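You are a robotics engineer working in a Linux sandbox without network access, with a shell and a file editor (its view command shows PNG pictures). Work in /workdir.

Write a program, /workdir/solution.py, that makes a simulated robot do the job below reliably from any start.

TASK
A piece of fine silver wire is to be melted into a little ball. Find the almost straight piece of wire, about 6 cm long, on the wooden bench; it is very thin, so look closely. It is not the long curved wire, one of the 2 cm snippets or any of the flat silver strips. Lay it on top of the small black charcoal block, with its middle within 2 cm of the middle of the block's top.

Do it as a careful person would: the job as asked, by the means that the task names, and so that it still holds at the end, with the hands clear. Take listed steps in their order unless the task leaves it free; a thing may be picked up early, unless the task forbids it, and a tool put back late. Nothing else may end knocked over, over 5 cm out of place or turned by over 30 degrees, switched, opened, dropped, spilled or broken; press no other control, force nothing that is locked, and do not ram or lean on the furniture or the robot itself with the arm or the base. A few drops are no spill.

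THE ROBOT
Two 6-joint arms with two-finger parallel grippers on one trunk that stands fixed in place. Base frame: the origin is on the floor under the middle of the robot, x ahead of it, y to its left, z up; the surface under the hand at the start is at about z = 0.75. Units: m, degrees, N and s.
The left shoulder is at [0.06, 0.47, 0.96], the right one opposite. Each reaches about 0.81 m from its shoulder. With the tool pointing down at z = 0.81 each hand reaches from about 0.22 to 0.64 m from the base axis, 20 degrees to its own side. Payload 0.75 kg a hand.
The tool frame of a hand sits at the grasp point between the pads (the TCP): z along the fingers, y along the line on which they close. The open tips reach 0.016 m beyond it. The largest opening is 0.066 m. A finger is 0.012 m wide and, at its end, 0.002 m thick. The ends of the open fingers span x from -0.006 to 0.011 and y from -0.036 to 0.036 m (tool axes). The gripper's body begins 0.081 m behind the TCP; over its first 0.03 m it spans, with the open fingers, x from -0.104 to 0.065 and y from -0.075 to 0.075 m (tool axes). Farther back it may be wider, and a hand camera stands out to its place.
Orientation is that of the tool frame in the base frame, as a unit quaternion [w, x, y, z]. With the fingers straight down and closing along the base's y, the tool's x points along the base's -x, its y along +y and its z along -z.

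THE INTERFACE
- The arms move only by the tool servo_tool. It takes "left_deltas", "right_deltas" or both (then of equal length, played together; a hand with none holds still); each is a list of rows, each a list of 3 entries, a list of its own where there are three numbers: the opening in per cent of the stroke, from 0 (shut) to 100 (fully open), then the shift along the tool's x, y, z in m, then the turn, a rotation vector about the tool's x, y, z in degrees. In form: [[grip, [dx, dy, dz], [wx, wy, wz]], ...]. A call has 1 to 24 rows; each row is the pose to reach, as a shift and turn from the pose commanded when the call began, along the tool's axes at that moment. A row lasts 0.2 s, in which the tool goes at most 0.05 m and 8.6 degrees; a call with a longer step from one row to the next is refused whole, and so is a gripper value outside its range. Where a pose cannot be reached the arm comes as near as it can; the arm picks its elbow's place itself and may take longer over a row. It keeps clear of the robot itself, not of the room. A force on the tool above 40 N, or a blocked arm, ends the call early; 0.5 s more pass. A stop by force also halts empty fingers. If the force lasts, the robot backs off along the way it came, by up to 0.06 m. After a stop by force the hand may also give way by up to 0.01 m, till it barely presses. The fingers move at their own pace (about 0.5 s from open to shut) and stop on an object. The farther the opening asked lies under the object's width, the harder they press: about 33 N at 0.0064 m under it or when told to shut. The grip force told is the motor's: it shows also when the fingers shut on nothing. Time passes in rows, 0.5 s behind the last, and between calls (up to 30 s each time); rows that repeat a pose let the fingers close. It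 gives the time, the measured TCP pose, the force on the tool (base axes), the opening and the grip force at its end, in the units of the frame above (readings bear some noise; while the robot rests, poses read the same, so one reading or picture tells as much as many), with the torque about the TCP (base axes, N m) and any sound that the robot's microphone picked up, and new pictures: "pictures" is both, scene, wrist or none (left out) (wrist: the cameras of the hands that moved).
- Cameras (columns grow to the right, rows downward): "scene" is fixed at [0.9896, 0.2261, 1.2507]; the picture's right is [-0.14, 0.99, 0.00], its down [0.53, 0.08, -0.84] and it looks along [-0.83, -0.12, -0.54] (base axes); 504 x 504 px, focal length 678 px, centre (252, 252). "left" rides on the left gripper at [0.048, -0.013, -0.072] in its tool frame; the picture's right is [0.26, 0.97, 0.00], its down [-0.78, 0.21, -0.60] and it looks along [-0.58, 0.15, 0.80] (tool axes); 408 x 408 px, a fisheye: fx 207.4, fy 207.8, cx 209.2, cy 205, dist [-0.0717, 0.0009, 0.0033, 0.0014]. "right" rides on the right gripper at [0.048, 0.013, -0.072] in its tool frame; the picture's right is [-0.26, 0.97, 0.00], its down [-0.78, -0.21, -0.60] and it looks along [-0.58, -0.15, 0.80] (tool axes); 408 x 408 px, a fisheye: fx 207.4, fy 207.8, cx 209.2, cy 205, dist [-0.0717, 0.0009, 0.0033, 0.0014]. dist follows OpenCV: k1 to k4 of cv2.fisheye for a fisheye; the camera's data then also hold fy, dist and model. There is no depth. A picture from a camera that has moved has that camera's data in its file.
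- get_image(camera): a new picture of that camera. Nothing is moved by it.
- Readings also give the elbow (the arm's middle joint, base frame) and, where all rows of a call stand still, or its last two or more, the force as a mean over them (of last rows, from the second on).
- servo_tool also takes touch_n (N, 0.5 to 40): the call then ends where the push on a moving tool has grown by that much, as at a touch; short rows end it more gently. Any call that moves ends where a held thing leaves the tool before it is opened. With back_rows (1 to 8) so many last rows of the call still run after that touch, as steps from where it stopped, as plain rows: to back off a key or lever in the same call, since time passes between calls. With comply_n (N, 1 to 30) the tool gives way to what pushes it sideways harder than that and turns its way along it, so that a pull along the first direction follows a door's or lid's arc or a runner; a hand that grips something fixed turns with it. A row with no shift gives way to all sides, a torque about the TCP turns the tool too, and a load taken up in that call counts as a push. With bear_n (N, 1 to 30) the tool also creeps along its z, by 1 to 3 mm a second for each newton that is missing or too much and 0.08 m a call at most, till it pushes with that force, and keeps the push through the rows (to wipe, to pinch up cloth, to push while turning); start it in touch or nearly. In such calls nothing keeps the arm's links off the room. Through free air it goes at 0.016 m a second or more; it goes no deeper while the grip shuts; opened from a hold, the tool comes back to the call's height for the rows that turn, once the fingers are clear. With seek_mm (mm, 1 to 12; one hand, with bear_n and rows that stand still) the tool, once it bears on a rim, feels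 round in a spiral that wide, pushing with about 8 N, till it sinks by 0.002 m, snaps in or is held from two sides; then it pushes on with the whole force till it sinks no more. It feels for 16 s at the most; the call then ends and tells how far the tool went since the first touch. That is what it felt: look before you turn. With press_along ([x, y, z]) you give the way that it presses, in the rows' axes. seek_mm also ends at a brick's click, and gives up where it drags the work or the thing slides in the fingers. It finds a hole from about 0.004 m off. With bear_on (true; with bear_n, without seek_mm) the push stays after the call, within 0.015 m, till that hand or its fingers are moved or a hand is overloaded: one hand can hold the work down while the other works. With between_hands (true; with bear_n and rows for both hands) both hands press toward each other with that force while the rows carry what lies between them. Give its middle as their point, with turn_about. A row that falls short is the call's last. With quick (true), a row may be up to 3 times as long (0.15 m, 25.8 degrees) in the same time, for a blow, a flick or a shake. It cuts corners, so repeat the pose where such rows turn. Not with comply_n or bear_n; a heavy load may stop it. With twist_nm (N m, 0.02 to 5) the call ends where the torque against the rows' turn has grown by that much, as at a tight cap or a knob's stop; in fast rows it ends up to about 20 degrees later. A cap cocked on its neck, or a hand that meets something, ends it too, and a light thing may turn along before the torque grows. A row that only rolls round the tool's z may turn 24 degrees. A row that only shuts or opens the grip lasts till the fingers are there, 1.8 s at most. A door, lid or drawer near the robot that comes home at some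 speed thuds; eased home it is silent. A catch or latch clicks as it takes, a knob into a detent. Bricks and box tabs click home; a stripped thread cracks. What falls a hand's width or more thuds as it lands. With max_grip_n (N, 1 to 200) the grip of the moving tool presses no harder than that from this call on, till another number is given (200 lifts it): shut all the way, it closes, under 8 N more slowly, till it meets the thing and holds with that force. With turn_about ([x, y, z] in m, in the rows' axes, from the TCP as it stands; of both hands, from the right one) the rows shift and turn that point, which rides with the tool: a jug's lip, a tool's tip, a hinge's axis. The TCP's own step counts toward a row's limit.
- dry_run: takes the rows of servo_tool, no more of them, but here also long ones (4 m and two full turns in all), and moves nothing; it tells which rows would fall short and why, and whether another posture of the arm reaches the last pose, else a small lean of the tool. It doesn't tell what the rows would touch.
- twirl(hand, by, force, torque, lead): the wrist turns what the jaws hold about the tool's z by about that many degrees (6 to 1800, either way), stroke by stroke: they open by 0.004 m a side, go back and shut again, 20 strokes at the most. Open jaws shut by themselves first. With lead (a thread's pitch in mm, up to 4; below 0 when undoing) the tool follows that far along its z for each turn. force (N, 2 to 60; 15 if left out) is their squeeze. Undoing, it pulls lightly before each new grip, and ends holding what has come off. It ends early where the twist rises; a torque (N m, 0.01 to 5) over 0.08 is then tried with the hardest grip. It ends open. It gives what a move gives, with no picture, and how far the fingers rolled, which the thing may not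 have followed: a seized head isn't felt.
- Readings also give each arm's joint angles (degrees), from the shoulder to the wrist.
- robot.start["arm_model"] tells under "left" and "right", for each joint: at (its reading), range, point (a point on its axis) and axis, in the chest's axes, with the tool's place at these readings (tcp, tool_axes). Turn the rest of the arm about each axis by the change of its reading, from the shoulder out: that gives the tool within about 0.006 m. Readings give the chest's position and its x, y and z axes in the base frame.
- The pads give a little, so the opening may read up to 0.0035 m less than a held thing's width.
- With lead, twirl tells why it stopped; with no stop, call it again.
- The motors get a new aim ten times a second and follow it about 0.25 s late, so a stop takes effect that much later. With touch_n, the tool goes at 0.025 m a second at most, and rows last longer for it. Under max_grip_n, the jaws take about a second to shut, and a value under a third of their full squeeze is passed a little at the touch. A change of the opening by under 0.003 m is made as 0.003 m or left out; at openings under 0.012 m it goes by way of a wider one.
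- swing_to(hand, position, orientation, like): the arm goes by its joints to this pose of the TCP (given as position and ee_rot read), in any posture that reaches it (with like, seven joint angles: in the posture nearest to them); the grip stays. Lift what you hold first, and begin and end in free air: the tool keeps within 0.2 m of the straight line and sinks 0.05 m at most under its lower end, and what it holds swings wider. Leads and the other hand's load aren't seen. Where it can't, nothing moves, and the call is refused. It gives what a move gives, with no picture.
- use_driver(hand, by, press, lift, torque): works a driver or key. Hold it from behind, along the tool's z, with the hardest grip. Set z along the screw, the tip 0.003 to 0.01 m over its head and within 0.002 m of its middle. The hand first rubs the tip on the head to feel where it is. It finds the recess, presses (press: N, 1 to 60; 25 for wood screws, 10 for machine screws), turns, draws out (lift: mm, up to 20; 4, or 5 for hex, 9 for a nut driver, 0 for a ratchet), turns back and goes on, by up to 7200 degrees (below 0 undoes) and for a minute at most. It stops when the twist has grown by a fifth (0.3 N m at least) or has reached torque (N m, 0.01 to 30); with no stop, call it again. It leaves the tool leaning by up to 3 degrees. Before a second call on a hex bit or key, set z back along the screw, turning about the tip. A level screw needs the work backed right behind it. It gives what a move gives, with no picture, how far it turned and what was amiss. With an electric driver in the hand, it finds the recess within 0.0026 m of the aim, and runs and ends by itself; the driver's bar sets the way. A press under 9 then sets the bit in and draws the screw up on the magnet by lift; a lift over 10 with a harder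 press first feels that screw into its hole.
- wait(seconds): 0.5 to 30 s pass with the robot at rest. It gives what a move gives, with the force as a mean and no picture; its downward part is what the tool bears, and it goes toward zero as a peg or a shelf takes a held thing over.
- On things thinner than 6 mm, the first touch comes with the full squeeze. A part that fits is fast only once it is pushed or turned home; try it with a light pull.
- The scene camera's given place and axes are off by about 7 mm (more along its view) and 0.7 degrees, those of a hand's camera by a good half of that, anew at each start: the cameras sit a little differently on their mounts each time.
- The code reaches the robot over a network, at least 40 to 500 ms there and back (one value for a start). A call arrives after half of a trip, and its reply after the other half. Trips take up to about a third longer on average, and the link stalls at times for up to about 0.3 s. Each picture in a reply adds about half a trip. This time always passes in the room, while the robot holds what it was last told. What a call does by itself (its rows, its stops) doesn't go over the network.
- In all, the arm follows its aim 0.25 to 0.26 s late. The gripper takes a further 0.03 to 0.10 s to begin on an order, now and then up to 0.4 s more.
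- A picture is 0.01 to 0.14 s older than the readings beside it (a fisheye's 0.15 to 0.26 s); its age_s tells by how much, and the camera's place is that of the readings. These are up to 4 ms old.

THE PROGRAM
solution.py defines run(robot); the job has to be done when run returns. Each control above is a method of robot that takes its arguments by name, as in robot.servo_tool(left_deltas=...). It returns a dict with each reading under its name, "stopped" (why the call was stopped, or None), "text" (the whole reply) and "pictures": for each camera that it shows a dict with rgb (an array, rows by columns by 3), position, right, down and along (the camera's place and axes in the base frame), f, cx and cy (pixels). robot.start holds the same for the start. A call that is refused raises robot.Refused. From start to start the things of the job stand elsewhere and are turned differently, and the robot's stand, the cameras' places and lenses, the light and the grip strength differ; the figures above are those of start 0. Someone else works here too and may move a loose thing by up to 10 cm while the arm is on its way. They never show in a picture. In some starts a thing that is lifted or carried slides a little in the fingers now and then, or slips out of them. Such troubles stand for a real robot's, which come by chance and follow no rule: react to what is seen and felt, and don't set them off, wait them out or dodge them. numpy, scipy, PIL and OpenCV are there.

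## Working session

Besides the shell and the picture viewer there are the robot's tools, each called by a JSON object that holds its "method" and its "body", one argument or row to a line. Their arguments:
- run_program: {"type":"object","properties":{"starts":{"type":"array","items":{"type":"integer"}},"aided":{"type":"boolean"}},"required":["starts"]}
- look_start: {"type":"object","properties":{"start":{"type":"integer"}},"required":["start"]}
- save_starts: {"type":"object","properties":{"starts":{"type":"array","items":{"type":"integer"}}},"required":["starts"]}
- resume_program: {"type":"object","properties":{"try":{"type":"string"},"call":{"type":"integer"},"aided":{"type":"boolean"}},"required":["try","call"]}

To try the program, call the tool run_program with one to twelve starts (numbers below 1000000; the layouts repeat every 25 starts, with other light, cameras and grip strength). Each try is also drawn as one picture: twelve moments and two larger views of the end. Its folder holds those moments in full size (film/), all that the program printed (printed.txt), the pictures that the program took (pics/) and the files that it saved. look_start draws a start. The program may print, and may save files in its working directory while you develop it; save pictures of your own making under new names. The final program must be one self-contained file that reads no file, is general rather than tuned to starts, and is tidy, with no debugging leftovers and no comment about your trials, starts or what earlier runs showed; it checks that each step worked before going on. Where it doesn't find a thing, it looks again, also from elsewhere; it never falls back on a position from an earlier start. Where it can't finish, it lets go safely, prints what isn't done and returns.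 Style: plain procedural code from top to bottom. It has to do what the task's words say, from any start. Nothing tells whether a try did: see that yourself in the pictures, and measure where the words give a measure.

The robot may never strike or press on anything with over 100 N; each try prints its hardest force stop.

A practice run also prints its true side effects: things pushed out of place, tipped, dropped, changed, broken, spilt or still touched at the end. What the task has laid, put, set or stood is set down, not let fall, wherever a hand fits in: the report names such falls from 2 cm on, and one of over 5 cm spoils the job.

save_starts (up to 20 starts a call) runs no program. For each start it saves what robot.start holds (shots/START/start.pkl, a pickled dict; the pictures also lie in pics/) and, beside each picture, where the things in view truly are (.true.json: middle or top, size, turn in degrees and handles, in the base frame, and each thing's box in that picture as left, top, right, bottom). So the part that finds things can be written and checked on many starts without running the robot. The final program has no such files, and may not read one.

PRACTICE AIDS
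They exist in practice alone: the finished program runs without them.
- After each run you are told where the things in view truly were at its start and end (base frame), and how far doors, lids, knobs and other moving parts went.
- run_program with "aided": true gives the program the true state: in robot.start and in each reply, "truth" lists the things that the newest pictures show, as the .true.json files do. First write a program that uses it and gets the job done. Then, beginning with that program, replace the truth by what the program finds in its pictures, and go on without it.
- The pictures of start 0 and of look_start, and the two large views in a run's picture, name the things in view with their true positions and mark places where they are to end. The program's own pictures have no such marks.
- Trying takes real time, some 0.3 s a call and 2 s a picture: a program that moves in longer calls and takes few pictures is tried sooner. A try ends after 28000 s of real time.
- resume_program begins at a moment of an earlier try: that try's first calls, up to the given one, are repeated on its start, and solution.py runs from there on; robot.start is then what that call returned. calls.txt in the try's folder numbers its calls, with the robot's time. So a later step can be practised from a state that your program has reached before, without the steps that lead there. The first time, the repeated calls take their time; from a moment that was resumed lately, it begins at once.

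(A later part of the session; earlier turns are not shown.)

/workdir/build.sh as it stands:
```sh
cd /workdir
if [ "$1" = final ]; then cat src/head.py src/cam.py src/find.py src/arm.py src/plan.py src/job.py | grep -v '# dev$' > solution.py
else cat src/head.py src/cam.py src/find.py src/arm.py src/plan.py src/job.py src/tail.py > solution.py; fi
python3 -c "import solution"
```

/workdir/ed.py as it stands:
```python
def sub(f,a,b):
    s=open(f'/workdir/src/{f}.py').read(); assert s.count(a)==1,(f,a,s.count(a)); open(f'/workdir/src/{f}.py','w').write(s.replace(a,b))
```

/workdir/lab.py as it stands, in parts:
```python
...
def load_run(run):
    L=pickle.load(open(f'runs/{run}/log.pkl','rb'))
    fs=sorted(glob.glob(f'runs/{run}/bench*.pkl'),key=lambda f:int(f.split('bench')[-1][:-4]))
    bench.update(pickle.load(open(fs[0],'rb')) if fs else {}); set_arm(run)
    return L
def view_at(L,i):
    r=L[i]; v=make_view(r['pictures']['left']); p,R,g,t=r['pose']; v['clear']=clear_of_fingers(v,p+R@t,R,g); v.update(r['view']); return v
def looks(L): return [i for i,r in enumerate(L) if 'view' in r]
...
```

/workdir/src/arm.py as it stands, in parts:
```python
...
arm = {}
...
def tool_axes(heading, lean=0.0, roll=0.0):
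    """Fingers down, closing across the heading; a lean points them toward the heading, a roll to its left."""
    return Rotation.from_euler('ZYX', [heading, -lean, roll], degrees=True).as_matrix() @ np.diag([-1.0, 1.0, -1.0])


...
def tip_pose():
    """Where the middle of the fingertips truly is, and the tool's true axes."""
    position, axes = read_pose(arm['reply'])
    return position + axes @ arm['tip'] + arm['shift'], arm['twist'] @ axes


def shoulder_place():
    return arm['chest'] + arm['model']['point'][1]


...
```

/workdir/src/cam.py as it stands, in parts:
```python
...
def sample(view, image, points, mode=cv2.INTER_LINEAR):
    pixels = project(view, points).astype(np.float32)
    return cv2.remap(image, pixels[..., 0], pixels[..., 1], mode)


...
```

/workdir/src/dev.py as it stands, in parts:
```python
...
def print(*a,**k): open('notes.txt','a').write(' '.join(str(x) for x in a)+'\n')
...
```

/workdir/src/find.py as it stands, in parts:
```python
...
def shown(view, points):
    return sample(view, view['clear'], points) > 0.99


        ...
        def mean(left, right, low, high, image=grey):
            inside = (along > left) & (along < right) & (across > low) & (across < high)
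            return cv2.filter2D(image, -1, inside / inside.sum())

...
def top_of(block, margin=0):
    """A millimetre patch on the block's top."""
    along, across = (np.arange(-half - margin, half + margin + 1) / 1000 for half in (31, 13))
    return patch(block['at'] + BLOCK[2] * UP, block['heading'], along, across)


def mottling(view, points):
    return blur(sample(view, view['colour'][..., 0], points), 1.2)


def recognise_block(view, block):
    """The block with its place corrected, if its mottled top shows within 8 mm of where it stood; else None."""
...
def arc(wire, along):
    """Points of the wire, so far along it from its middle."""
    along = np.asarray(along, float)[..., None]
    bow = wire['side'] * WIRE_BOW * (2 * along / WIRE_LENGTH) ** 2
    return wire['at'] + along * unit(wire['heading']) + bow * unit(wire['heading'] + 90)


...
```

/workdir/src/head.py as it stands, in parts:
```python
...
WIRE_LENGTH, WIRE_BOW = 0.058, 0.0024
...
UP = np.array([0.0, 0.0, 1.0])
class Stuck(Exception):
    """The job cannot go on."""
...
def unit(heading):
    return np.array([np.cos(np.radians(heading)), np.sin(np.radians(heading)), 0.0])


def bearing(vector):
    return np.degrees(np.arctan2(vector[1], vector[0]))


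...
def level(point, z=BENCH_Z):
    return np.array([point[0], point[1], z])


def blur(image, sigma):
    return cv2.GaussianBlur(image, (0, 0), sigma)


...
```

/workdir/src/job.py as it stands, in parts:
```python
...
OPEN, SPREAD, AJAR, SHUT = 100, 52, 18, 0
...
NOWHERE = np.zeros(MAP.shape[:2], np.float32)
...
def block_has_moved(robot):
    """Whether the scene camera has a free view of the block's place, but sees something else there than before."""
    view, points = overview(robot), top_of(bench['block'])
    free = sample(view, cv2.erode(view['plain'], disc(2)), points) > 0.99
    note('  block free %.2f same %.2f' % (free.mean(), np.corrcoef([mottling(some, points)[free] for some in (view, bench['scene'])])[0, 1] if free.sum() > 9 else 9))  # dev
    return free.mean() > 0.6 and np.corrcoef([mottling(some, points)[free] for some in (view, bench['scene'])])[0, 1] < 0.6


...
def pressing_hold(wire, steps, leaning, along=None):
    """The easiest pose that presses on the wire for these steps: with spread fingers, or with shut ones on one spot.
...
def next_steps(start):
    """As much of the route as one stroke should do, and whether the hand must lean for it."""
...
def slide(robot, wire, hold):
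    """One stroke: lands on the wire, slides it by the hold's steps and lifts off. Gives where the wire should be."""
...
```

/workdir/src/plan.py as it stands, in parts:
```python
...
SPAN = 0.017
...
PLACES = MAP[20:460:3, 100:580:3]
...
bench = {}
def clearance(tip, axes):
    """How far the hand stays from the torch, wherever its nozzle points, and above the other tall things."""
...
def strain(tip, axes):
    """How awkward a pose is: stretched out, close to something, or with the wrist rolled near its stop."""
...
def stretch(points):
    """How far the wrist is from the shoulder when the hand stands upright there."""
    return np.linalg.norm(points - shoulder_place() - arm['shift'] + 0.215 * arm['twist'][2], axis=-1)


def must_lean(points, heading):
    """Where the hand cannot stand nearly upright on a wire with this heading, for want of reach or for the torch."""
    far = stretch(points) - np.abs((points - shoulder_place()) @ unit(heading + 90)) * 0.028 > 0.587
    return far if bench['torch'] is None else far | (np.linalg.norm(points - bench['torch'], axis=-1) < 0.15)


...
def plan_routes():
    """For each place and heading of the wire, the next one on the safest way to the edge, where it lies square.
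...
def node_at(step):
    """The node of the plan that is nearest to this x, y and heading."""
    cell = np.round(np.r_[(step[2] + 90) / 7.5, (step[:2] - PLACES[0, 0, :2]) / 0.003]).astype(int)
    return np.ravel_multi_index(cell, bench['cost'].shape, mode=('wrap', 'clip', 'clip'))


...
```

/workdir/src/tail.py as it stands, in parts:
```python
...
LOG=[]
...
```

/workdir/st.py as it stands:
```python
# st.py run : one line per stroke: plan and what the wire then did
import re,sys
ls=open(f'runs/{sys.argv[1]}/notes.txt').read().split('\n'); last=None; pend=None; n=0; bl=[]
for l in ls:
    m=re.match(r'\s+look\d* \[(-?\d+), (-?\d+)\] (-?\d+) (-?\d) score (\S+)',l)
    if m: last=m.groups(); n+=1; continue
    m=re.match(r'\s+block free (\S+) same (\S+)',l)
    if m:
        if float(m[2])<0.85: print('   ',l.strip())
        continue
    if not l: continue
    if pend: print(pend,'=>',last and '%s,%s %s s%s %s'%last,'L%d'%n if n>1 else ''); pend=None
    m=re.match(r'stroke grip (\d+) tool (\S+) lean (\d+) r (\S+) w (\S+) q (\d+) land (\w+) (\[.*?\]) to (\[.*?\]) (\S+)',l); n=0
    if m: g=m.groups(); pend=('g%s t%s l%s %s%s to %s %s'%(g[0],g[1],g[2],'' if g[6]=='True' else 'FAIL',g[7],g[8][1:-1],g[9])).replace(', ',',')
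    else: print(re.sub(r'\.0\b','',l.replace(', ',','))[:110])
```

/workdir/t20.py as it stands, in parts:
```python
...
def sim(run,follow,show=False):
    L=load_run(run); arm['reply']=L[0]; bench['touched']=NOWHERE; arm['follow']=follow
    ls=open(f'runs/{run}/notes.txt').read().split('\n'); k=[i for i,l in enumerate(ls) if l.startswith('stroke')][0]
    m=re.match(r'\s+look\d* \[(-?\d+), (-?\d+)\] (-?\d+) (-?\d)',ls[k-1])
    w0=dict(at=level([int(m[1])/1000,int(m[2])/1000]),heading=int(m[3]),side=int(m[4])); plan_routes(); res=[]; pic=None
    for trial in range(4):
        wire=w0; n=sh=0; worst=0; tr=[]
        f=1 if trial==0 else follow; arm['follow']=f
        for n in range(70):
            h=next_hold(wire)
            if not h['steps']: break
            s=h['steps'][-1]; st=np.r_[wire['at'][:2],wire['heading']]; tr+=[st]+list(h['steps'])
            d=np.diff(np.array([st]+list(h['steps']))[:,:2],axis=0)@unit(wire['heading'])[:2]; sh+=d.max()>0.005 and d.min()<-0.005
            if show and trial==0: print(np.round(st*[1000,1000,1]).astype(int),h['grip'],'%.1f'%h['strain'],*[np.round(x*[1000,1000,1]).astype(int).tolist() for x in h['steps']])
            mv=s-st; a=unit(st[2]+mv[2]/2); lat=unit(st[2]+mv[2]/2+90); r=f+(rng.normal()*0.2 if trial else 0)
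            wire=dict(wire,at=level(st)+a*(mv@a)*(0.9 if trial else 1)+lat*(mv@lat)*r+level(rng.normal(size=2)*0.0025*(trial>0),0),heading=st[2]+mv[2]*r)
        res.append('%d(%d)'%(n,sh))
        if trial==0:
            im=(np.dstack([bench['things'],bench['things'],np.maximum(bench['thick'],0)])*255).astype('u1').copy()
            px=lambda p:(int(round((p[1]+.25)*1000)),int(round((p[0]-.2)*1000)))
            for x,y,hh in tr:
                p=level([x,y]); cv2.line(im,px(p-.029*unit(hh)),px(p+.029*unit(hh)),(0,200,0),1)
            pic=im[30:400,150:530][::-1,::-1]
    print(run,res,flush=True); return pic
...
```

```bash
cd /workdir; grep -h "block seen" runs/05[1-9]*/notes.txt runs/060*/notes.txt | awk '{printf "%s %s%s; ", $3,$4,$5}'; echo; cat > t28.py <<'E'
exec(open('lab.py').read())
rng=np.random.default_rng(0)
def hp(a,s): return a-blur(a,s) if s else a
def score(view,block,s):
    points=top_of(block,8); light,seen=mottling(view,points),shown(view,points); best=(0,None)
    if s:
        w=seen.astype(np.float32); light=light-blur(light*w,s)/(blur(w,s)+1e-4)
    top=hp(block['top'].astype(np.float32),s)
    for i,j in np.ndindex(17,17):
        box=np.s_[i:i+27,j:j+63]
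        if seen[box].mean()>0.3: best=max(best,(np.corrcoef(light[box][seen[box]],top[seen[box]])[0,1],(i-8,j-8)))
    return best
ims=[]
for run in ['060_start58','060_start59','060_start31','060_start32']:
    L=load_run(run); block=bench['block']
    for i in looks(L)[8:]:
        p,R,g,t=L[i]['pose']
        if np.linalg.norm((p+R@t-block['at'])[:2])<0.06 and p[2]<0.84:
            v=view_at(L,i); out=[]
            for s in (0,4,7):
                b=score(v,block,s); false=[score(v,dict(block,at=block['at']+unit(a)*d),s)[0] for a,d in zip(rng.uniform(0,360,8),rng.uniform(0.016,0.05,8))]
                out.append('%.2f%s f%.2f'%(b[0],b[1],np.nanmax(false)))
            print(run,i,*out,sep=' | ')
            ims.append(cv2.resize(np.vstack([sample(v,v['rgb'],top_of(block,8))]),None,fx=3,fy=3))
cv2.imwrite('o.png',np.clip(np.vstack([np.hstack((ims+[ims[0]*0]*6)[k:k+6]) for k in range(0,len(ims),6)])[...,::-1]*2.0,0,255))
E
python3 t28.py 2>&1 | grep -v Warn
```

```text
0.70 [0,0,; 0.87 [-2,1,; 0.94 [0,0,; 0.97 [-3,1,; 0.65 [0,0,; 0.47 [0,0,; 0.84 [0,0,; 0.90 [0,0,; 0.80 [0,0,; 0.92 [-4,3,; 0.89 [0,0,; 0.85 [0,0,; 0.74 [1,0,; 0.79 [-2,1,; 0.96 [0,0,; 0.91 [0,0,; 0.72 [-1,0,; 0.94 [1,0,; 0.68 [0,-1,; 0.74 [0,1,; 0.98 [-1,0,; 0.95 [1,0,; 0.51 [-1,0,; 0.66 [0,0,; 0.83 [-1,0,; 0.86 [0,0,; 0.95 [0,0,; 0.58 [1,0,; 0.50 [0,0,; 0.89 [0,0,; 0.95 [0,0,; 0.91 [0,0,; 0.78 [0,0,; 
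[ WARN:0@5.279] global loadsave.cpp:1063 imwrite_ Unsupported depth image for selected encoder is fallbacked to CV_8U.
060_start58 | 392 | 0.58(0, 1) f0.29 | 0.75(0, 0) f0.30 | 0.74(0, 0) f0.37
060_start58 | 394 | 0.50(0, 0) f0.36 | 0.66(0, 0) f0.41 | 0.66(0, 0) f0.38
060_start58 | 676 | 0.85(0, 0) f0.25 | 0.85(0, 0) f0.32 | 0.85(0, 0) f0.41
060_start58 | 684 | 0.94(0, 0) f0.37 | 0.94(0, 0) f0.39 | 0.93(0, 0) f0.40
060_start59 | 287 | 0.91(0, 0) f0.66 | 0.85(0, 0) f0.51 | 0.84(0, 0) f0.30
060_start59 | 296 | 0.78(0, 0) f0.48 | 0.83(0, 0) f0.33 | 0.83(0, 0) f0.35
060_start31 | 290 | 0.51(-1, 0) f0.24 | 0.72(0, 0) f0.40 | 0.76(0, 0) f0.33
060_start31 | 292 | 0.66(0, 0) f0.30 | 0.82(0, 0) f0.40 | 0.81(0, 0) f0.44
060_start31 | 299 | 0.83(-1, 0) f0.36 | 0.90(0, 0) f0.40 | 0.90(0, 0) f0.27
060_start32 | 260 | 0.86(0, 0) f0.49 | 0.76(0, 0) f0.39 | 0.77(1, 0) f0.49
060_start32 | 267 | 0.95(0, 0) f0.46 | 0.83(0, 0) f0.50 | 0.79(0, 0) f0.33
```

View /workdir/o.png

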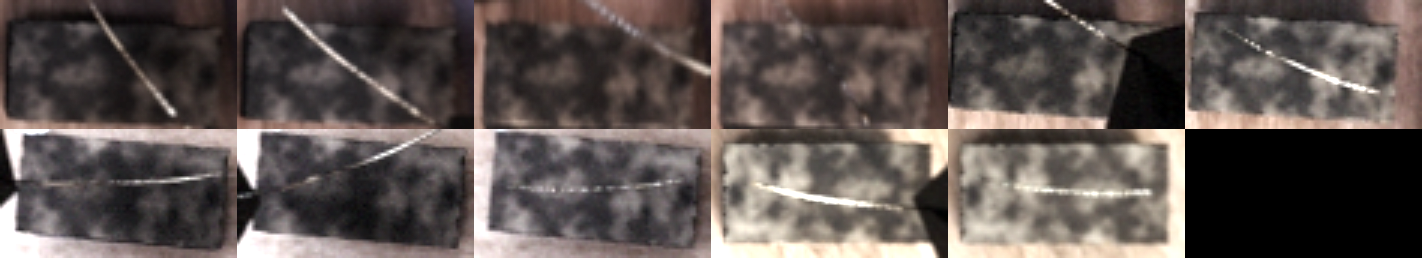

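```bash
cd /workdir; cp -r src src_bak060; cat > e1.py <<'E'
from ed import sub
sub('find','''    light, seen, best = mottling(view, points), shown(view, points), (0, None)
''','''    seen, best = shown(view, points), (0, None)
    light, top = without_shade(mottling(view, points), seen), without_shade(block['top'], block['top'] < np.inf)
''')
sub('find',"block['top'][seen[box]])[0, 1]","top[seen[box]])[0, 1]")
sub('find',"if best[0] > 0.65 else None","if best[0] > 0.58 else None")
sub('find','''    return blur(sample(view, view['colour'][..., 0], points), 1.2)
''','''    """The brightness at these points, less the glint of a wire."""
    return blur(cv2.medianBlur(sample(view, view['colour'][..., 0], points), 5), 0.7)


def without_shade(light, seen):
    return light - blur(light * seen, 7) / (blur(seen * 1.0, 7) + 1e-4)
''')
sub('plan','''                 ((-0.11, 0.055), (-0.11, 0), (-0.07, 0.06), (-0.06, 0), (-0.035, 0.075), (0, 0.075), (0, 0),
                  (0.035, 0.075), (0.068, 0.035), (0.068, 0))] + [[0.06, -0.013, -0.08]])''',
'''                 ((-0.115, 0.026), (-0.115, 0), (-0.07, 0.026), (-0.045, 0.045), (-0.035, 0.075), (0, 0.075), (0, 0),
                  (0.035, 0.075), (0.068, 0.035), (0.068, 0))] + [[0.06, -0.013, -0.08]])''')
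sub('plan','''    cost = np.array(cost) + np.interp(stretch(PLACES), [0.56, 0.6, 0.68, 0.72], [0, 3, 8, 200]) + 3 * leaning
''','''    cost = np.array(cost) + np.interp(stretch(PLACES), [0.56, 0.58, 0.602, 0.68, 0.72], [0, 1.5, 18, 24, 200]) + 3 * leaning
    if bench['torch'] is not None:
        cost += np.interp(np.linalg.norm(PLACES - bench['torch'], axis=2), [0.15, 0.2], [6, 0])
''')
sub('job',"cost += lean / 5 + roll / 30","cost += (lean / 2.5) ** 2 + roll / 30")
E
python3 e1.py; cat > t28.py <<'E'
exec(open('lab.py').read())
rng=np.random.default_rng(0); out=[]
def note(*a): out.append(float(a[0].split()[-1]))
def mm(x): return x
for run in ['060_start58','060_start59','060_start31','060_start32']:
    L=load_run(run); block=bench['block']; vs=[view_at(L,i) for i in looks(L)[:8]]
    for i in looks(L)[8:]:
        p,R,g,t=L[i]['pose']
        if np.linalg.norm((p+R@t-block['at'])[:2])<0.06 and p[2]<0.84:
            v=view_at(L,i); del out[:]
            recognise_block(v,block)
            for a,d in zip(rng.uniform(0,360,20),rng.uniform(0.016,0.05,20)): recognise_block(v,dict(block,at=block['at']+unit(a)*d))
            print(run,i,out[0],sorted(out[1:])[-3:])
E
python3 t28.py 2>&1 | grep -v Warn
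python3 - <<'E'
import re
s=open('/workdir/t20.py').read()
s=s.replace("            im=(np.dstack","            res.append('far %.3f'%max([stretch(level(t)) for t in tr if t[1]<0.03 and t[0]<0.47]+[0])); res.append('torch %.3f'%min(np.linalg.norm(level(t)-bench['torch']) for t in tr[len(tr)//3:]))\n            im=(np.dstack")
open('/workdir/t20.py','w').write(s)
E
python3 t20.py 060_start8 060_start34 060_start58 060_start31 060_start32 $(cd runs; ls -d 05[01]_start{0,4,5,6,11,12} 2>/dev/null) 2>&1 | tail -12
```

```text
060_start58 392 0.76 [0.34, 0.34, 0.39]
060_start58 394 0.69 [0.37, 0.4, 0.42]
060_start58 676 0.84 [0.38, 0.39, 0.48]
060_start58 684 0.92 [0.39, 0.44, 0.44]
060_start59 287 0.84 [0.39, 0.39, 0.49]
060_start59 296 0.86 [0.36, 0.36, 0.37]
060_start31 290 0.85 [0.41, 0.42, 0.59]
060_start31 292 0.82 [0.42, 0.48, 0.49]
060_start31 299 0.91 [0.45, 0.45, 0.49]
060_start32 260 0.8 [0.48, 0.52, 0.52]
060_start32 267 0.79 [0.34, 0.37, 0.45]
060_start8 ['14(5)', 'far 0.000', 'torch 0.261', '25(14)', '24(12)', '27(16)']
060_start34 ['13(4)', 'far 0.556', 'torch 0.164', '24(13)', '25(12)', '20(9)']
060_start58 ['12(3)', 'far 0.595', 'torch 0.178', '21(10)', '21(13)', '22(10)']
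060_start31 ['10(6)', 'far 0.000', 'torch 0.257', '19(12)', '19(13)', '17(11)']
060_start32 ['5(3)', 'far 0.000', 'torch 0.269', '12(9)', '13(11)', '11(9)']
050_start0 ['14(3)', 'far 0.000', 'torch 0.255', '30(17)', '23(11)', '23(12)']
050_start11 ['10(4)', 'far 0.000', 'torch 0.253', '21(13)', '22(15)', '19(12)']
050_start12 ['6(3)', 'far 0.597', 'torch 0.190', '12(7)', '11(8)', '15(11)']
051_start0 ['13(2)', 'far 0.000', 'torch 0.258', '25(14)', '21(10)', '20(10)']
051_start11 ['10(4)', 'far 0.000', 'torch 0.254', '18(12)', '22(14)', '21(15)']
```

View /workdir/o.png

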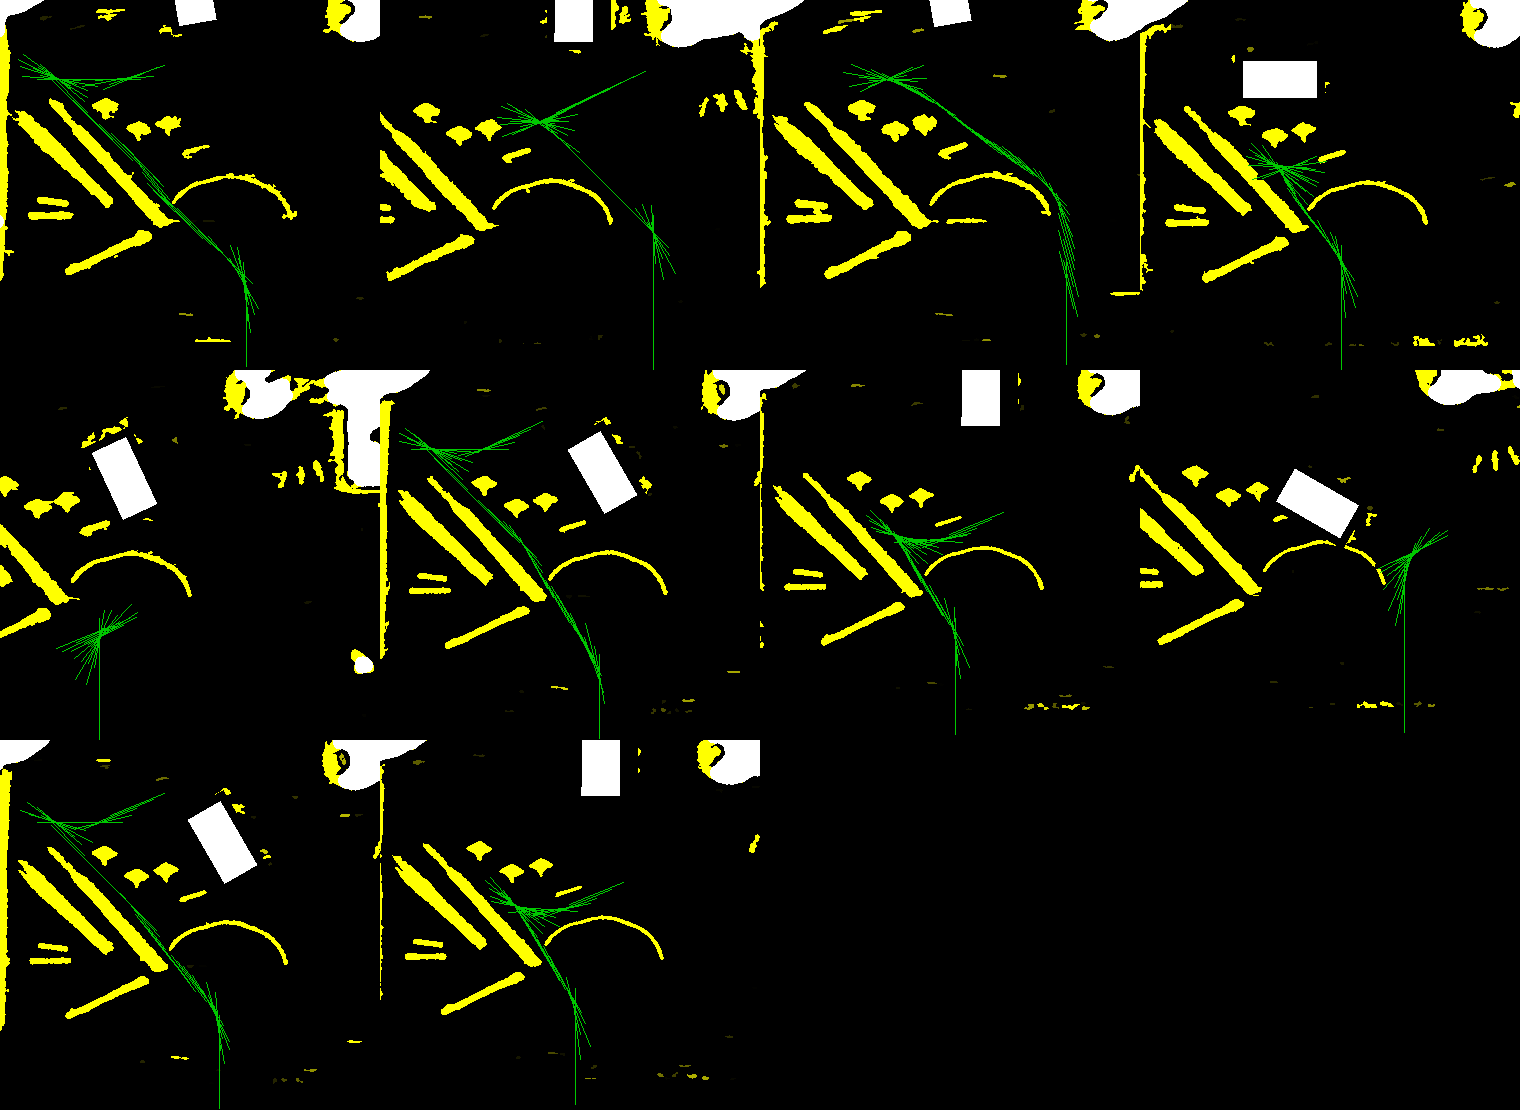

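```bash
cd /workdir; cat > e1.py <<'E'
from ed import sub
sub('plan',"[0.56, 0.58, 0.602, 0.68, 0.72], [0, 1.5, 18, 24, 200]","[0.56, 0.587, 0.602, 0.68, 0.72], [0, 1.5, 12, 16, 200]")
sub('plan',"[0.15, 0.2], [6, 0]","[0.15, 0.195], [4, 0]")
sub('plan',"8 * cells + np.exp(-gap / 2) + 0.02 * np.exp(-gap / 8)","12 * cells + 4 * np.exp(-gap / 1.3) + 0.04 * np.exp(-gap / 6)")
sub('find',"if best[0] > 0.58 else None","if best[0] > 0.6 else None")
E
python3 e1.py; python3 t20.py 060_start8 060_start34 060_start58 060_start31 060_start59 $(cd runs; ls -d 05[01]_start{0,4,5,6,11,12} 2>/dev/null) 052_start8 052_start30 2>&1 | tail -12; python3 -c "
import cv2; im=cv2.imread('/workdir/o.png'); cv2.imwrite('/workdir/o.png',cv2.resize(im,None,fx=0.75,fy=0.75,interpolation=cv2.INTER_AREA))"
```

```text
060_start8 ['11(2)', 'far 0.596', 'torch 0.176', '22(11)', '21(14)', '21(12)']
060_start34 ['12(5)', 'far 0.558', 'torch 0.169', '20(10)', '23(14)', '20(11)']
060_start58 ['12(2)', 'far 0.595', 'torch 0.175', '22(14)', '18(7)', '20(10)']
060_start31 ['11(5)', 'far 0.588', 'torch 0.173', '22(16)', '27(22)', '22(14)']
060_start59 ['13(5)', 'far 0.557', 'torch 0.163', '20(11)', '26(16)', '24(12)']
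050_start0 ['15(4)', 'far 0.588', 'torch 0.174', '32(21)', '30(20)', '26(13)']
050_start11 ['9(5)', 'far 0.587', 'torch 0.177', '19(16)', '24(19)', '25(21)']
050_start12 ['6(3)', 'far 0.599', 'torch 0.194', '13(10)', '12(9)', '14(9)']
051_start0 ['15(5)', 'far 0.588', 'torch 0.173', '34(22)', '43(34)', '31(18)']
051_start11 ['8(4)', 'far 0.588', 'torch 0.176', '21(16)', '23(20)', '27(24)']
052_start8 ['12(2)', 'far 0.595', 'torch 0.175', '19(9)', '21(12)', '18(10)']
052_start30 ['6(2)', 'far 0.594', 'torch 0.172', '12(8)', '10(5)', '14(10)']
```

View /workdir/o.png

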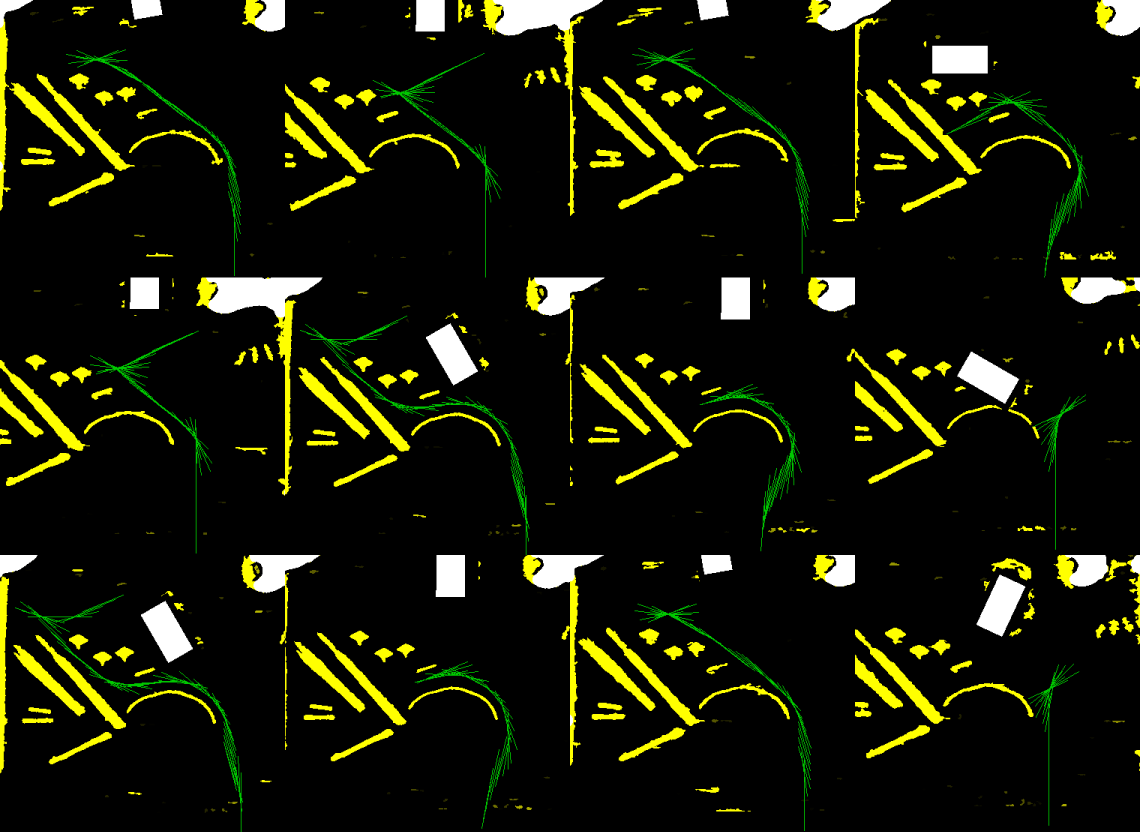

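```bash
cd /workdir; cp src/plan.py /tmp/plan_new.py; cp src_bak060/plan.py src/plan.py; python3 t20.py 050_start0 051_start0 | tail -2; cp o.png /tmp/a.png; cp /tmp/plan_new.py src/plan.py; sed -i 's/bench\[.thick.\].astype(np.uint8), disc(7))/bench['"'thick'"'].astype(np.uint8), disc(4))/' src/plan.py;  python3 t20.py 050_start0 051_start0 | tail -2; python3 -c "
import cv2,numpy as np; cv2.imwrite('/workdir/o.png',np.hstack([cv2.imread('/tmp/a.png')[:,:760],cv2.imread('/workdir/o.png')[:,:760]]))"; python3 st.py 051_start0 | cut -c1-70 | head -30
```

```text
050_start0 ['13(5)', 'far 0.593', 'torch 0.171', '19(11)', '20(10)', '29(17)']
051_start0 ['13(5)', 'far 0.593', 'torch 0.171', '32(21)', '21(12)', '21(10)']
050_start0 ['12(3)', 'far 0.588', 'torch 0.175', '21(12)', '23(12)', '21(12)']
051_start0 ['12(3)', 'far 0.588', 'torch 0.175', '23(14)', '20(11)', '27(18)']
tips [ 6.6 -3.3 13. ] 1
survey 8 block [497,57,750] 30 0.88 torch [575,-70,750] edge 249
guesses 0.87[535,143] 0.54[479,218] 0.47[298,-60] 0.45[683,71]
g52 t23 l5 [2,3,0] to 526,184 -72 => 529,182 -71 s1 0.89 
g52 t18 l0 [1,-1,0] to 528,196 -111 => 530,195 -107 s1 0.86 
g52 t-17 l1 [1,0,0] to 508,215 -135 => 509,214 -135 s1 0.83 
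g52 t-45 l1 [0,-2,0] to 478,194 -135 => 478,193 -135 s1 0.88 
g52 t-45 l0 [0,0,0] to 454,166 -128 => 453,169 -127 s1 0.89 
g52 t-37 l0 [-2,0,0] to 429,132 -117 => 428,137 -118 s1 0.89 
g52 t-28 l0 [-3,0,0] to 424,109 -88 => 421,112 -89 s1 0.83 
g52 t1 l0 [1,1,0] to 430,69 -82 => 428,71 -86 s1 0.74 
g52 t-176 l0 [1,1,0] to 433,31 -100 => 432,32 -98 s1 0.90 
g52 t-8 l4 [0,1,0] to 420,4 -126 => 422,3 -123 s1 0.87 
g52 t-33 l5 [0,0,0] to 398,-18 -143 => 402,-20 -143 s1 0.92 
g52 t-53 l4 [1,0,0] to 368,-32 -142 => 372,-32 -144 s1 0.92 
g52 t-54 l4 [-1,2,0] to 333,-18 -142 => 335,-21 -143 s1 0.93 
g52 t-53 l0 [-1,0,0] to 305,-4 -159 => 308,-7 -160 s1 0.89 
g52 t-70 l0 [1,0,0] to 280,6 -180 => 279,5 -178 s1 0.66 
g0 t-88 l0 [-1,-1,0] to 259,4 -178 => 260,5 -179 s1 0.69 
pinch 0 5.7 ([261,-2,753],151,16)
gripped [1,-1,-5] overhang 18
  in hand 0.83 change [0,2,0] -10 at [322,2,792] ([324,-2,795],151,16)
lay strain 0.7
  in hand 0.85 change [0,2,1] 0 at [497,67,788] ([501,71,792],22,6)
  block seen 0.70 [0,0,0]
tool 57 14 block [497,57,750] [501,57,760]
down [1,-1,-1] ([501,60,781],22,4)
loose 0.0042 ([501,60,770],22,0)
laid 0.65 [-1,2,0] ([499,62,770],21,0) [499,58,760]
  block seen 0.87 [-2,1,0]
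```

View /workdir/o.png

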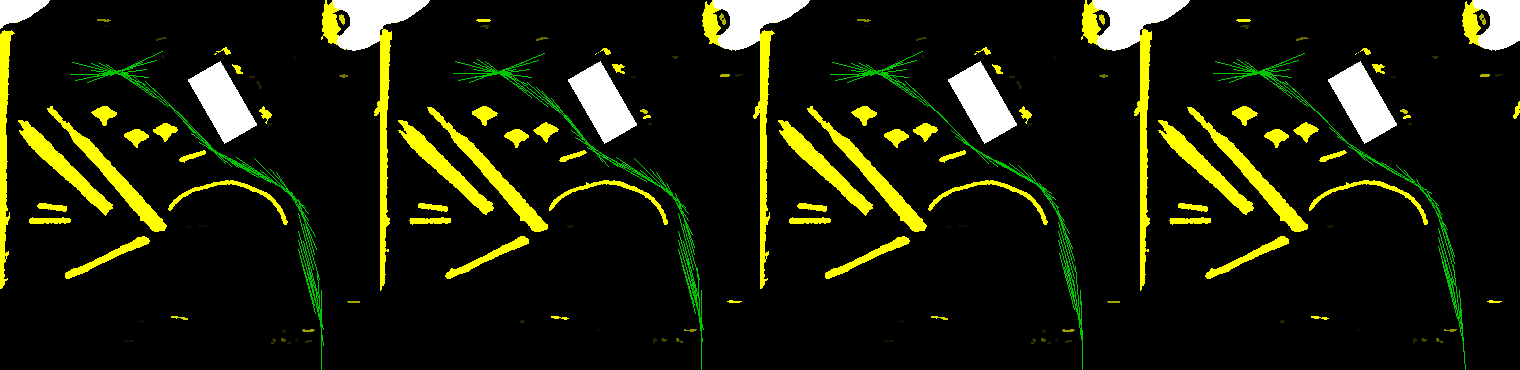

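```bash
cd /workdir; sed -i 's/astype(np.uint8), disc(4)) > 0/astype(np.uint8), disc(5)) > 0/' src/plan.py; grep -n "disc(5)" src/plan.py; cat > e1.py <<'E'
from ed import sub
sub('job','''def overhang(wire):''','''def drawing_hold(wire, length):
    """Draws the wire lengthwise by the end that leads."""
    start, along = np.r_[wire['at'][:2], wire['heading']], 0.02 * np.sign(length)
    shift = length * unit(wire['heading'])
    leaning = any(must_lean(arc(wire, along) + share * shift, wire['heading']) for share in (0, 1))
    return pressing_hold(wire, [start + shift / 2, start + shift], leaning, along)


def raking_hold(wire, toll):
    """For a wire that lies crosswise out of reach: the leaning fingers stand behind it and push it toward the shoulder."""
    away = wire['heading'] + 90 * np.sign(unit(wire['heading'] + 90) @ (wire['at'] - shoulder_place()))
    start, tip = np.r_[wire['at'][:2], wire['heading']], arc(wire, [-SPAN, SPAN]).mean(0) + 0.011 * unit(away) + 0.002 * UP
    shift = np.clip(stretch(wire['at']) - 0.583, 0.014, 0.025) * unit(away)
    holds = [dict(tip=tip, axes=axes, grip=SPREAD, steps=[start - shift / 2, start - shift], strain=strain(tip, axes) + lean / 6 + toll)
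             for lean in range(6, 34, 3) for axes in (tool_axes(away, lean), tool_axes(away + 180, -lean))]
    return min(holds, key=lambda hold: hold['strain'])


def overhang(wire):''')
sub('job','''def next_hold(wire):
    """What to do next with the wire: a hold and the steps (x, y, heading) to slide it by, or none to pick it up."""''',
'''def next_hold(wire, idle=0):
    """What to do next with the wire, after so many strokes in vain: a hold and its steps, or none to pick it up."""''')
sub('job','''        shift = way * min((way * touching).max() + WIRE_LENGTH / 2 + 0.008, 0.03) * unit(wire['heading'])
        leaning = must_lean(arc(wire, way * 0.02) + shift, wire['heading'])
        return pressing_hold(wire, [start + shift / 2, start + shift], leaning, way * 0.02)
''','''        return drawing_hold(wire, way * min((way * touching).max() + WIRE_LENGTH / 2 + 0.008, 0.03))
''')
sub('job','''    return pressing_hold(wire, *next_steps(start))
''','''    if idle in (4, 6):
        costs = {length: bench['cost'].flat[node_at(start + length * unit(wire['heading']))] for length in (0.014, -0.014)}
        return drawing_hold(wire, min(costs, key=costs.get))
    holds = [pressing_hold(wire, *next_steps(start))]
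    if stretch(wire['at']) > 0.594:
        holds.append(raking_hold(wire, 3.5 - 1.5 * idle))
    return min(holds, key=lambda hold: hold['strain'])
''')
sub('job','''    for stroke in range(70):
        if stroke == 3:
            bench['touched'] = NOWHERE
        if block_has_moved(robot):
            return None
        hold = next_hold(wire)
''','''    before, idle = None, 0
    for stroke in range(70):
        if stroke == 3:
            bench['touched'] = NOWHERE
        if idle > 7 or block_has_moved(robot):
            return None
        hold = next_hold(wire, idle)
''')
sub('job','''        wire, hold = found, next_hold(found)
        tip, axes = tip_pose()
''','''        if before:
            moved = np.linalg.norm(found['at'] - before['at']) + SPAN * np.radians(abs(found['heading'] - before['heading']))
            idle = idle + 1 if moved < 0.004 else 0
        before, wire, hold = None, found, next_hold(found, idle)
        tip, axes = tip_pose()
''')
sub('job','''            wire = slide(robot, wire, hold)
''','''            before, wire = wire, slide(robot, wire, hold)
''')
sub('job','''            if guess['score'] + 0.75 < best['score'] or hold['strain'] > 8:
''','''            hold = min(hold, raking_hold(guess, 5), key=lambda hold: hold['strain'])
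            if guess['score'] + 0.75 < best['score'] or hold['strain'] > 11:
''')
sub('job',"""'to', mm(hold['steps'][-1][:2]), round(hold['steps'][-1][2]), 'sag'""","""'to', mm(hold['steps'][-1][:2]), round(hold['steps'][-1][2]), 'strain %.1f' % hold['strain'], 'sag'""")
sub('tail',"""            r=getattr(s.r,n)(**k); LOG.append(r)
""","""            if len(LOG)==700: LOG.append({}); raise Stuck('practice run cut short')
            r=getattr(s.r,n)(**k); LOG.append(r)
""")
E
python3 e1.py; cat > t29.py <<'E'
exec(open('lab.py').read())
for run,cases in (('060_start8',[(.418,-.018,-142),(.394,-.033,-158),(.384,-.038,-164),(.381,-.045,-179),(.382,-.05,-156),(.383,-.054,-152),(.45,-.02,-130),(.48,-.06,-66)]),('060_start34',[(.517,.038,-66),(.531,.045,-110),(.527,.047,-122),(.50,.09,-67),(.485,.118,-100),(.475,.11,-130)])):
    L=load_run(run); arm['reply']=L[looks(L)[12]-1]; arm['follow']=0.6; bench['touched']=NOWHERE; plan_routes()
    for x,y,h in cases:
        w=dict(at=level([x,y]),heading=h,side=1); out=[]
        for idle in (0,2):
            H=next_hold(w,idle); A=H['axes']; hd=bearing(-A[:,0])
            out.append('g%d t%d pitch%.1f roll%d s%.1f c%.3f -> %s'%(H['grip'],hd,np.degrees(np.arcsin(A[2,0])),np.degrees(np.arcsin(A[2,1])),H['strain'],clearance(H['tip'],A),np.round(H['steps'][-1]*[1000,1000,1]).astype(int)))
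        print(x,y,h,'%.3f'%stretch(w['at']),*out,sep=' | ')
E
python3 t29.py
```

```text
99:    things, thick = bench['things'], cv2.dilate(bench['thick'].astype(np.uint8), disc(5)) > 0
0.418 | -0.018 | -142 | 0.605 | g52 t-52 pitch-15.0 roll0 s6.1 c0.019 -> [ 404   -1 -142] | g52 t-52 pitch-15.0 roll0 s3.1 c0.019 -> [ 404   -1 -142]
0.394 | -0.033 | -158 | 0.604 | g0 t-68 pitch-3.0 roll7 s3.6 c0.039 -> [ 380  -38 -158] | g52 t-68 pitch-12.0 roll0 s2.9 c0.049 -> [ 386  -14 -158]
0.384 | -0.038 | -164 | 0.602 | g0 t-74 pitch-1.5 roll7 s2.6 c0.020 -> [ 371  -40 -164] | g0 t-74 pitch-1.5 roll7 s2.6 c0.020 -> [ 371  -40 -164]
0.381 | -0.045 | -179 | 0.607 | g0 t-89 pitch-1.5 roll7 s1.9 c0.020 -> [ 359  -45 -179] | g0 t-89 pitch-1.5 roll7 s1.9 c0.020 -> [ 359  -45 -179]
0.382 | -0.05 | -156 | 0.612 | g52 t-65 pitch-15.0 roll0 s6.3 c0.047 -> [ 372  -27 -156] | g52 t-65 pitch-15.0 roll0 s3.3 c0.047 -> [ 372  -27 -156]
0.383 | -0.054 | -152 | 0.615 | g52 t-62 pitch-15.0 roll0 s6.4 c0.039 -> [ 371  -32 -152] | g52 t-62 pitch-15.0 roll0 s3.4 c0.039 -> [ 371  -32 -152]
0.45 | -0.02 | -130 | 0.626 | g52 t-40 pitch-33.0 roll0 s9.0 c0.020 -> [ 431   -4 -130] | g52 t-40 pitch-33.0 roll0 s6.0 c0.020 -> [ 431   -4 -130]
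0.48 | -0.06 | -66 | 0.676 | g0 t24 pitch0.0 roll-40 s1.5 c0.028 -> [467 -31 -66] | g0 t24 pitch0.0 roll-40 s1.5 c0.028 -> [467 -31 -66]
0.517 | 0.038 | -66 | 0.629 | g0 t24 pitch0.0 roll-40 s1.4 c0.026 -> [503  68 -66] | g0 t24 pitch0.0 roll-40 s1.4 c0.026 -> [503  68 -66]
0.531 | 0.045 | -110 | 0.634 | g52 t-20 pitch-21.0 roll0 s9.9 c-0.004 -> [ 508   54 -110] | g52 t-20 pitch-21.0 roll0 s6.9 c-0.004 -> [ 508   54 -110]
0.527 | 0.047 | -122 | 0.630 | g52 t-32 pitch-18.0 roll0 s10.5 c-0.013 -> [ 506   60 -122] | g52 t-32 pitch-18.0 roll0 s7.5 c-0.013 -> [ 506   60 -122]
0.5 | 0.09 | -67 | 0.581 | g0 t23 pitch0.0 roll-16 s0.6 c0.029 -> [484 121 -67] | g0 t23 pitch0.0 roll-16 s0.6 c0.029 -> [484 121 -67]
0.485 | 0.118 | -100 | 0.552 | g52 t-9 pitch0.0 roll0 s1.8 c0.021 -> [ 483  116 -126] | g52 t-9 pitch0.0 roll0 s1.8 c0.021 -> [ 483  116 -126]
0.475 | 0.11 | -130 | 0.549 | g52 t-40 pitch0.0 roll0 s1.8 c0.004 -> [ 448   84 -135] | g52 t-40 pitch0.0 roll0 s1.8 c0.004 -> [ 448   84 -135]
```

```bash
cd /workdir; cat > t30.py <<'E'
import re,glob,numpy as np
rows=[]
for f in sorted(glob.glob('runs/0[4-6]*/notes.txt')):
    if f<'runs/044': continue
    ls=open(f).read().split('\n'); last=None; pend=None
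    for k,l in enumerate(ls):
        m=re.match(r'\s+look\d* \[(-?\d+), (-?\d+)\] (-?\d+) (-?\d) score (\S+)',l)
        if m: last=[float(x) for x in m.groups()]; continue
        if l.startswith('  block') or not l: continue
        if pend and last:
            w,lean,off,to=pend; a=np.radians(w[2]); u=np.array([np.cos(a),np.sin(a)]); n=np.array([-u[1],u[0]]); d=np.array(last[:2])-w[:2]
            plan=(np.array(to)-w[:2])@u
            if lean>=9: rows.append((lean,f[5:-10],off,'plan %d got %d side %d turn %d'%(plan,d@u,d@n,(last[2]-w[2]+90)%180-90)))
        pend=None
        m=re.match(r'stroke grip 0 tool (\S+) lean (\d+).*land True (\[.*?\]) to (\[.*?\])',l)
        if m and last: pend=(last,int(m[2]),m[3].replace(' ',''),eval(m[4]))
for r in sorted(rows):
    if r[1] not in ('060_start8',): print(*r)
E
python3 t30.py | tail -60
```

```text
9 052_start9 [2,1,3] plan -13 got -11 side -6 turn -4
9 052_start9 [2,1,5] plan -16 got 0 side -7 turn -1
10 050_start0 [0,0,0] plan 36 got 10 side -1 turn 8
10 050_start11 [-1,0,-1] plan 34 got 23 side -2 turn -5
10 050_start11 [-1,3,1] plan 14 got 12 side -18 turn -7
10 050_start11 [-3,-1,-1] plan 22 got 7 side -3 turn 1
10 050_start11 [0,0,-2] plan 36 got 23 side -2 turn -1
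10 050_start12 [1,0,3] plan 9 got 7 side 1 turn -2
10 050_start8 [1,2,2] plan 40 got 28 side 0 turn -2
10 051_start33 [0,0,0] plan 26 got 24 side -2 turn -1
11 051_start33 [-1,-2,-3] plan 21 got 16 side -12 turn -10
11 051_start33 [1,0,0] plan 38 got 31 side -4 turn -1
11 051_start37 [3,0,2] plan 11 got 9 side 0 turn -1
16 050_start8 [-1,2,3] plan 34 got 5 side -1 turn -2
16 051_start11 [-1,2,2] plan 18 got 1 side -1 turn -1
16 052_start9 [2,0,3] plan -33 got -19 side 2 turn -2
16 060_start59 [2,1,2] plan -32 got -28 side -3 turn -2
17 050_start8 [1,3,3] plan 35 got 30 side -4 turn 0
17 051_start11 [-1,0,2] plan 17 got 0 side 0 turn -2
17 060_start34 [1,2,4] plan -29 got 0 side -4 turn -12
22 050_start0 [-1,0,0] plan 17 got 16 side -18 turn -1
22 050_start0 [1,1,0] plan 28 got 15 side -1 turn 1
23 051_start11 [1,2,2] plan 17 got 19 side -17 turn -8
24 052_start9 [2,1,3] plan -42 got -1 side 2 turn 0
25 052_start9 [1,1,2] plan -44 got -25 side 3 turn -5
25 052_start9 [2,0,3] plan -38 got -22 side 0 turn -5
25 060_start59 [4,2,0] plan -45 got -24 side 0 turn 0
28 050_start8 [0,3,2] plan 31 got 58 side 16 turn 58
28 051_start9 [0,0,3] plan -24 got -1 side 2 turn 0
29 051_start9 [2,1,4] plan -29 got -20 side 0 turn -2
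29 051_start9 [2,2,2] plan -29 got -6 side 0 turn -4
29 051_start9 [2,2,5] plan -28 got -16 side 1 turn 0
32 052_start9 [1,1,3] plan -38 got -18 side 2 turn -6
33 052_start9 [1,1,4] plan -43 got -19 side 1 turn -8
34 051_start9 [1,0,3] plan 30 got 25 side 0 turn 0
34 051_start9 [2,0,4] plan 8 got 8 side 0 turn 0
35 051_start9 [1,2,4] plan 24 got 37 side -1 turn 3
40 060_start34 [-1,-1,1] plan -37 got 0 side 0 turn 0
40 060_start59 [3,0,0] plan -39 got -25 side 3 turn -1
```

```bash
cd /workdir; cat > e1.py <<'E'
from ed import sub
sub('job',"raking_hold(wire, 3.5 - 1.5 * idle)","raking_hold(wire, 5 - 2 * idle)")
sub('plan',"""+ 100 * max(0.02 - clearance(tip, axes), 0) + max(roll - 140, 0) / 10 + max(roll - 168, 0))""",
"""+ np.interp(clearance(tip, axes), [-0.05, 0.003, 0.02], [18, 1.7, 0]) + np.interp(roll, [140, 168, 180], [0, 2.8, 16]))""")
sub('job',"hold['strain'] > 11:","hold['strain'] > 13:")
E
python3 e1.py; python3 t29.py | cut -c1-90; sh build.sh
```

```text
0.418 | -0.018 | -142 | 0.605 | g0 t-52 pitch-4.5 roll0 s7.0 c0.007 -> [ 397  -31 -142] | 
0.394 | -0.033 | -158 | 0.604 | g0 t-68 pitch-3.0 roll7 s3.6 c0.039 -> [ 380  -38 -158] | 
0.384 | -0.038 | -164 | 0.602 | g0 t-74 pitch-1.5 roll7 s2.6 c0.020 -> [ 371  -40 -164] | 
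0.381 | -0.045 | -179 | 0.607 | g0 t-89 pitch-1.5 roll7 s1.9 c0.020 -> [ 359  -45 -179] | 
0.382 | -0.05 | -156 | 0.612 | g0 t-65 pitch-4.5 roll7 s7.2 c0.027 -> [ 358  -57 -156] | g
0.383 | -0.054 | -152 | 0.615 | g52 t-62 pitch-15.0 roll0 s7.9 c0.039 -> [ 371  -32 -152] 
0.45 | -0.02 | -130 | 0.626 | g52 t-40 pitch-33.0 roll0 s10.5 c0.020 -> [ 431   -4 -130] |
0.48 | -0.06 | -66 | 0.676 | g0 t24 pitch0.0 roll-40 s1.5 c0.028 -> [467 -31 -66] | g0 t24
0.517 | 0.038 | -66 | 0.629 | g0 t24 pitch0.0 roll-40 s1.4 c0.026 -> [503  68 -66] | g0 t2
0.531 | 0.045 | -110 | 0.634 | g0 t160 pitch4.5 roll15 s12.5 c-0.003 -> [ 540   78 -110] |
0.527 | 0.047 | -122 | 0.630 | g52 t148 pitch18.0 roll0 s15.0 c-0.001 -> [ 506   60 -122] 
0.5 | 0.09 | -67 | 0.581 | g0 t23 pitch0.0 roll-16 s0.6 c0.029 -> [484 121 -67] | g0 t23 p
0.485 | 0.118 | -100 | 0.552 | g52 t-9 pitch0.0 roll0 s1.8 c0.021 -> [ 483  116 -126] | g5
0.475 | 0.11 | -130 | 0.549 | g52 t-40 pitch0.0 roll0 s1.8 c0.004 -> [ 448   84 -135] | g5
```

```bash
cd /workdir; cat > e1.py <<'E'
from ed import sub
sub('job',"cost += (lean / 2.5) ** 2 + roll / 30","cost += (1 + leaning) * (lean / 2.5) ** 2 + roll / 30")
E
python3 e1.py; python3 t29.py | cut -c1-90 | head -6; sh build.sh
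```

```text
0.418 | -0.018 | -142 | 0.605 | g52 t-52 pitch-15.0 roll0 s7.6 c0.019 -> [ 404   -1 -142] 
0.394 | -0.033 | -158 | 0.604 | g0 t-68 pitch-1.5 roll15 s4.4 c0.027 -> [ 380  -38 -158] |
0.384 | -0.038 | -164 | 0.602 | g0 t-74 pitch-1.5 roll7 s2.9 c0.020 -> [ 371  -40 -164] | 
0.381 | -0.045 | -179 | 0.607 | g0 t-89 pitch0.0 roll16 s2.1 c0.011 -> [ 359  -45 -179] | 
0.382 | -0.05 | -156 | 0.612 | g52 t-65 pitch-15.0 roll0 s7.8 c0.047 -> [ 372  -27 -156] |
0.383 | -0.054 | -152 | 0.615 | g52 t-62 pitch-15.0 roll0 s7.9 c0.039 -> [ 371  -32 -152] 
```

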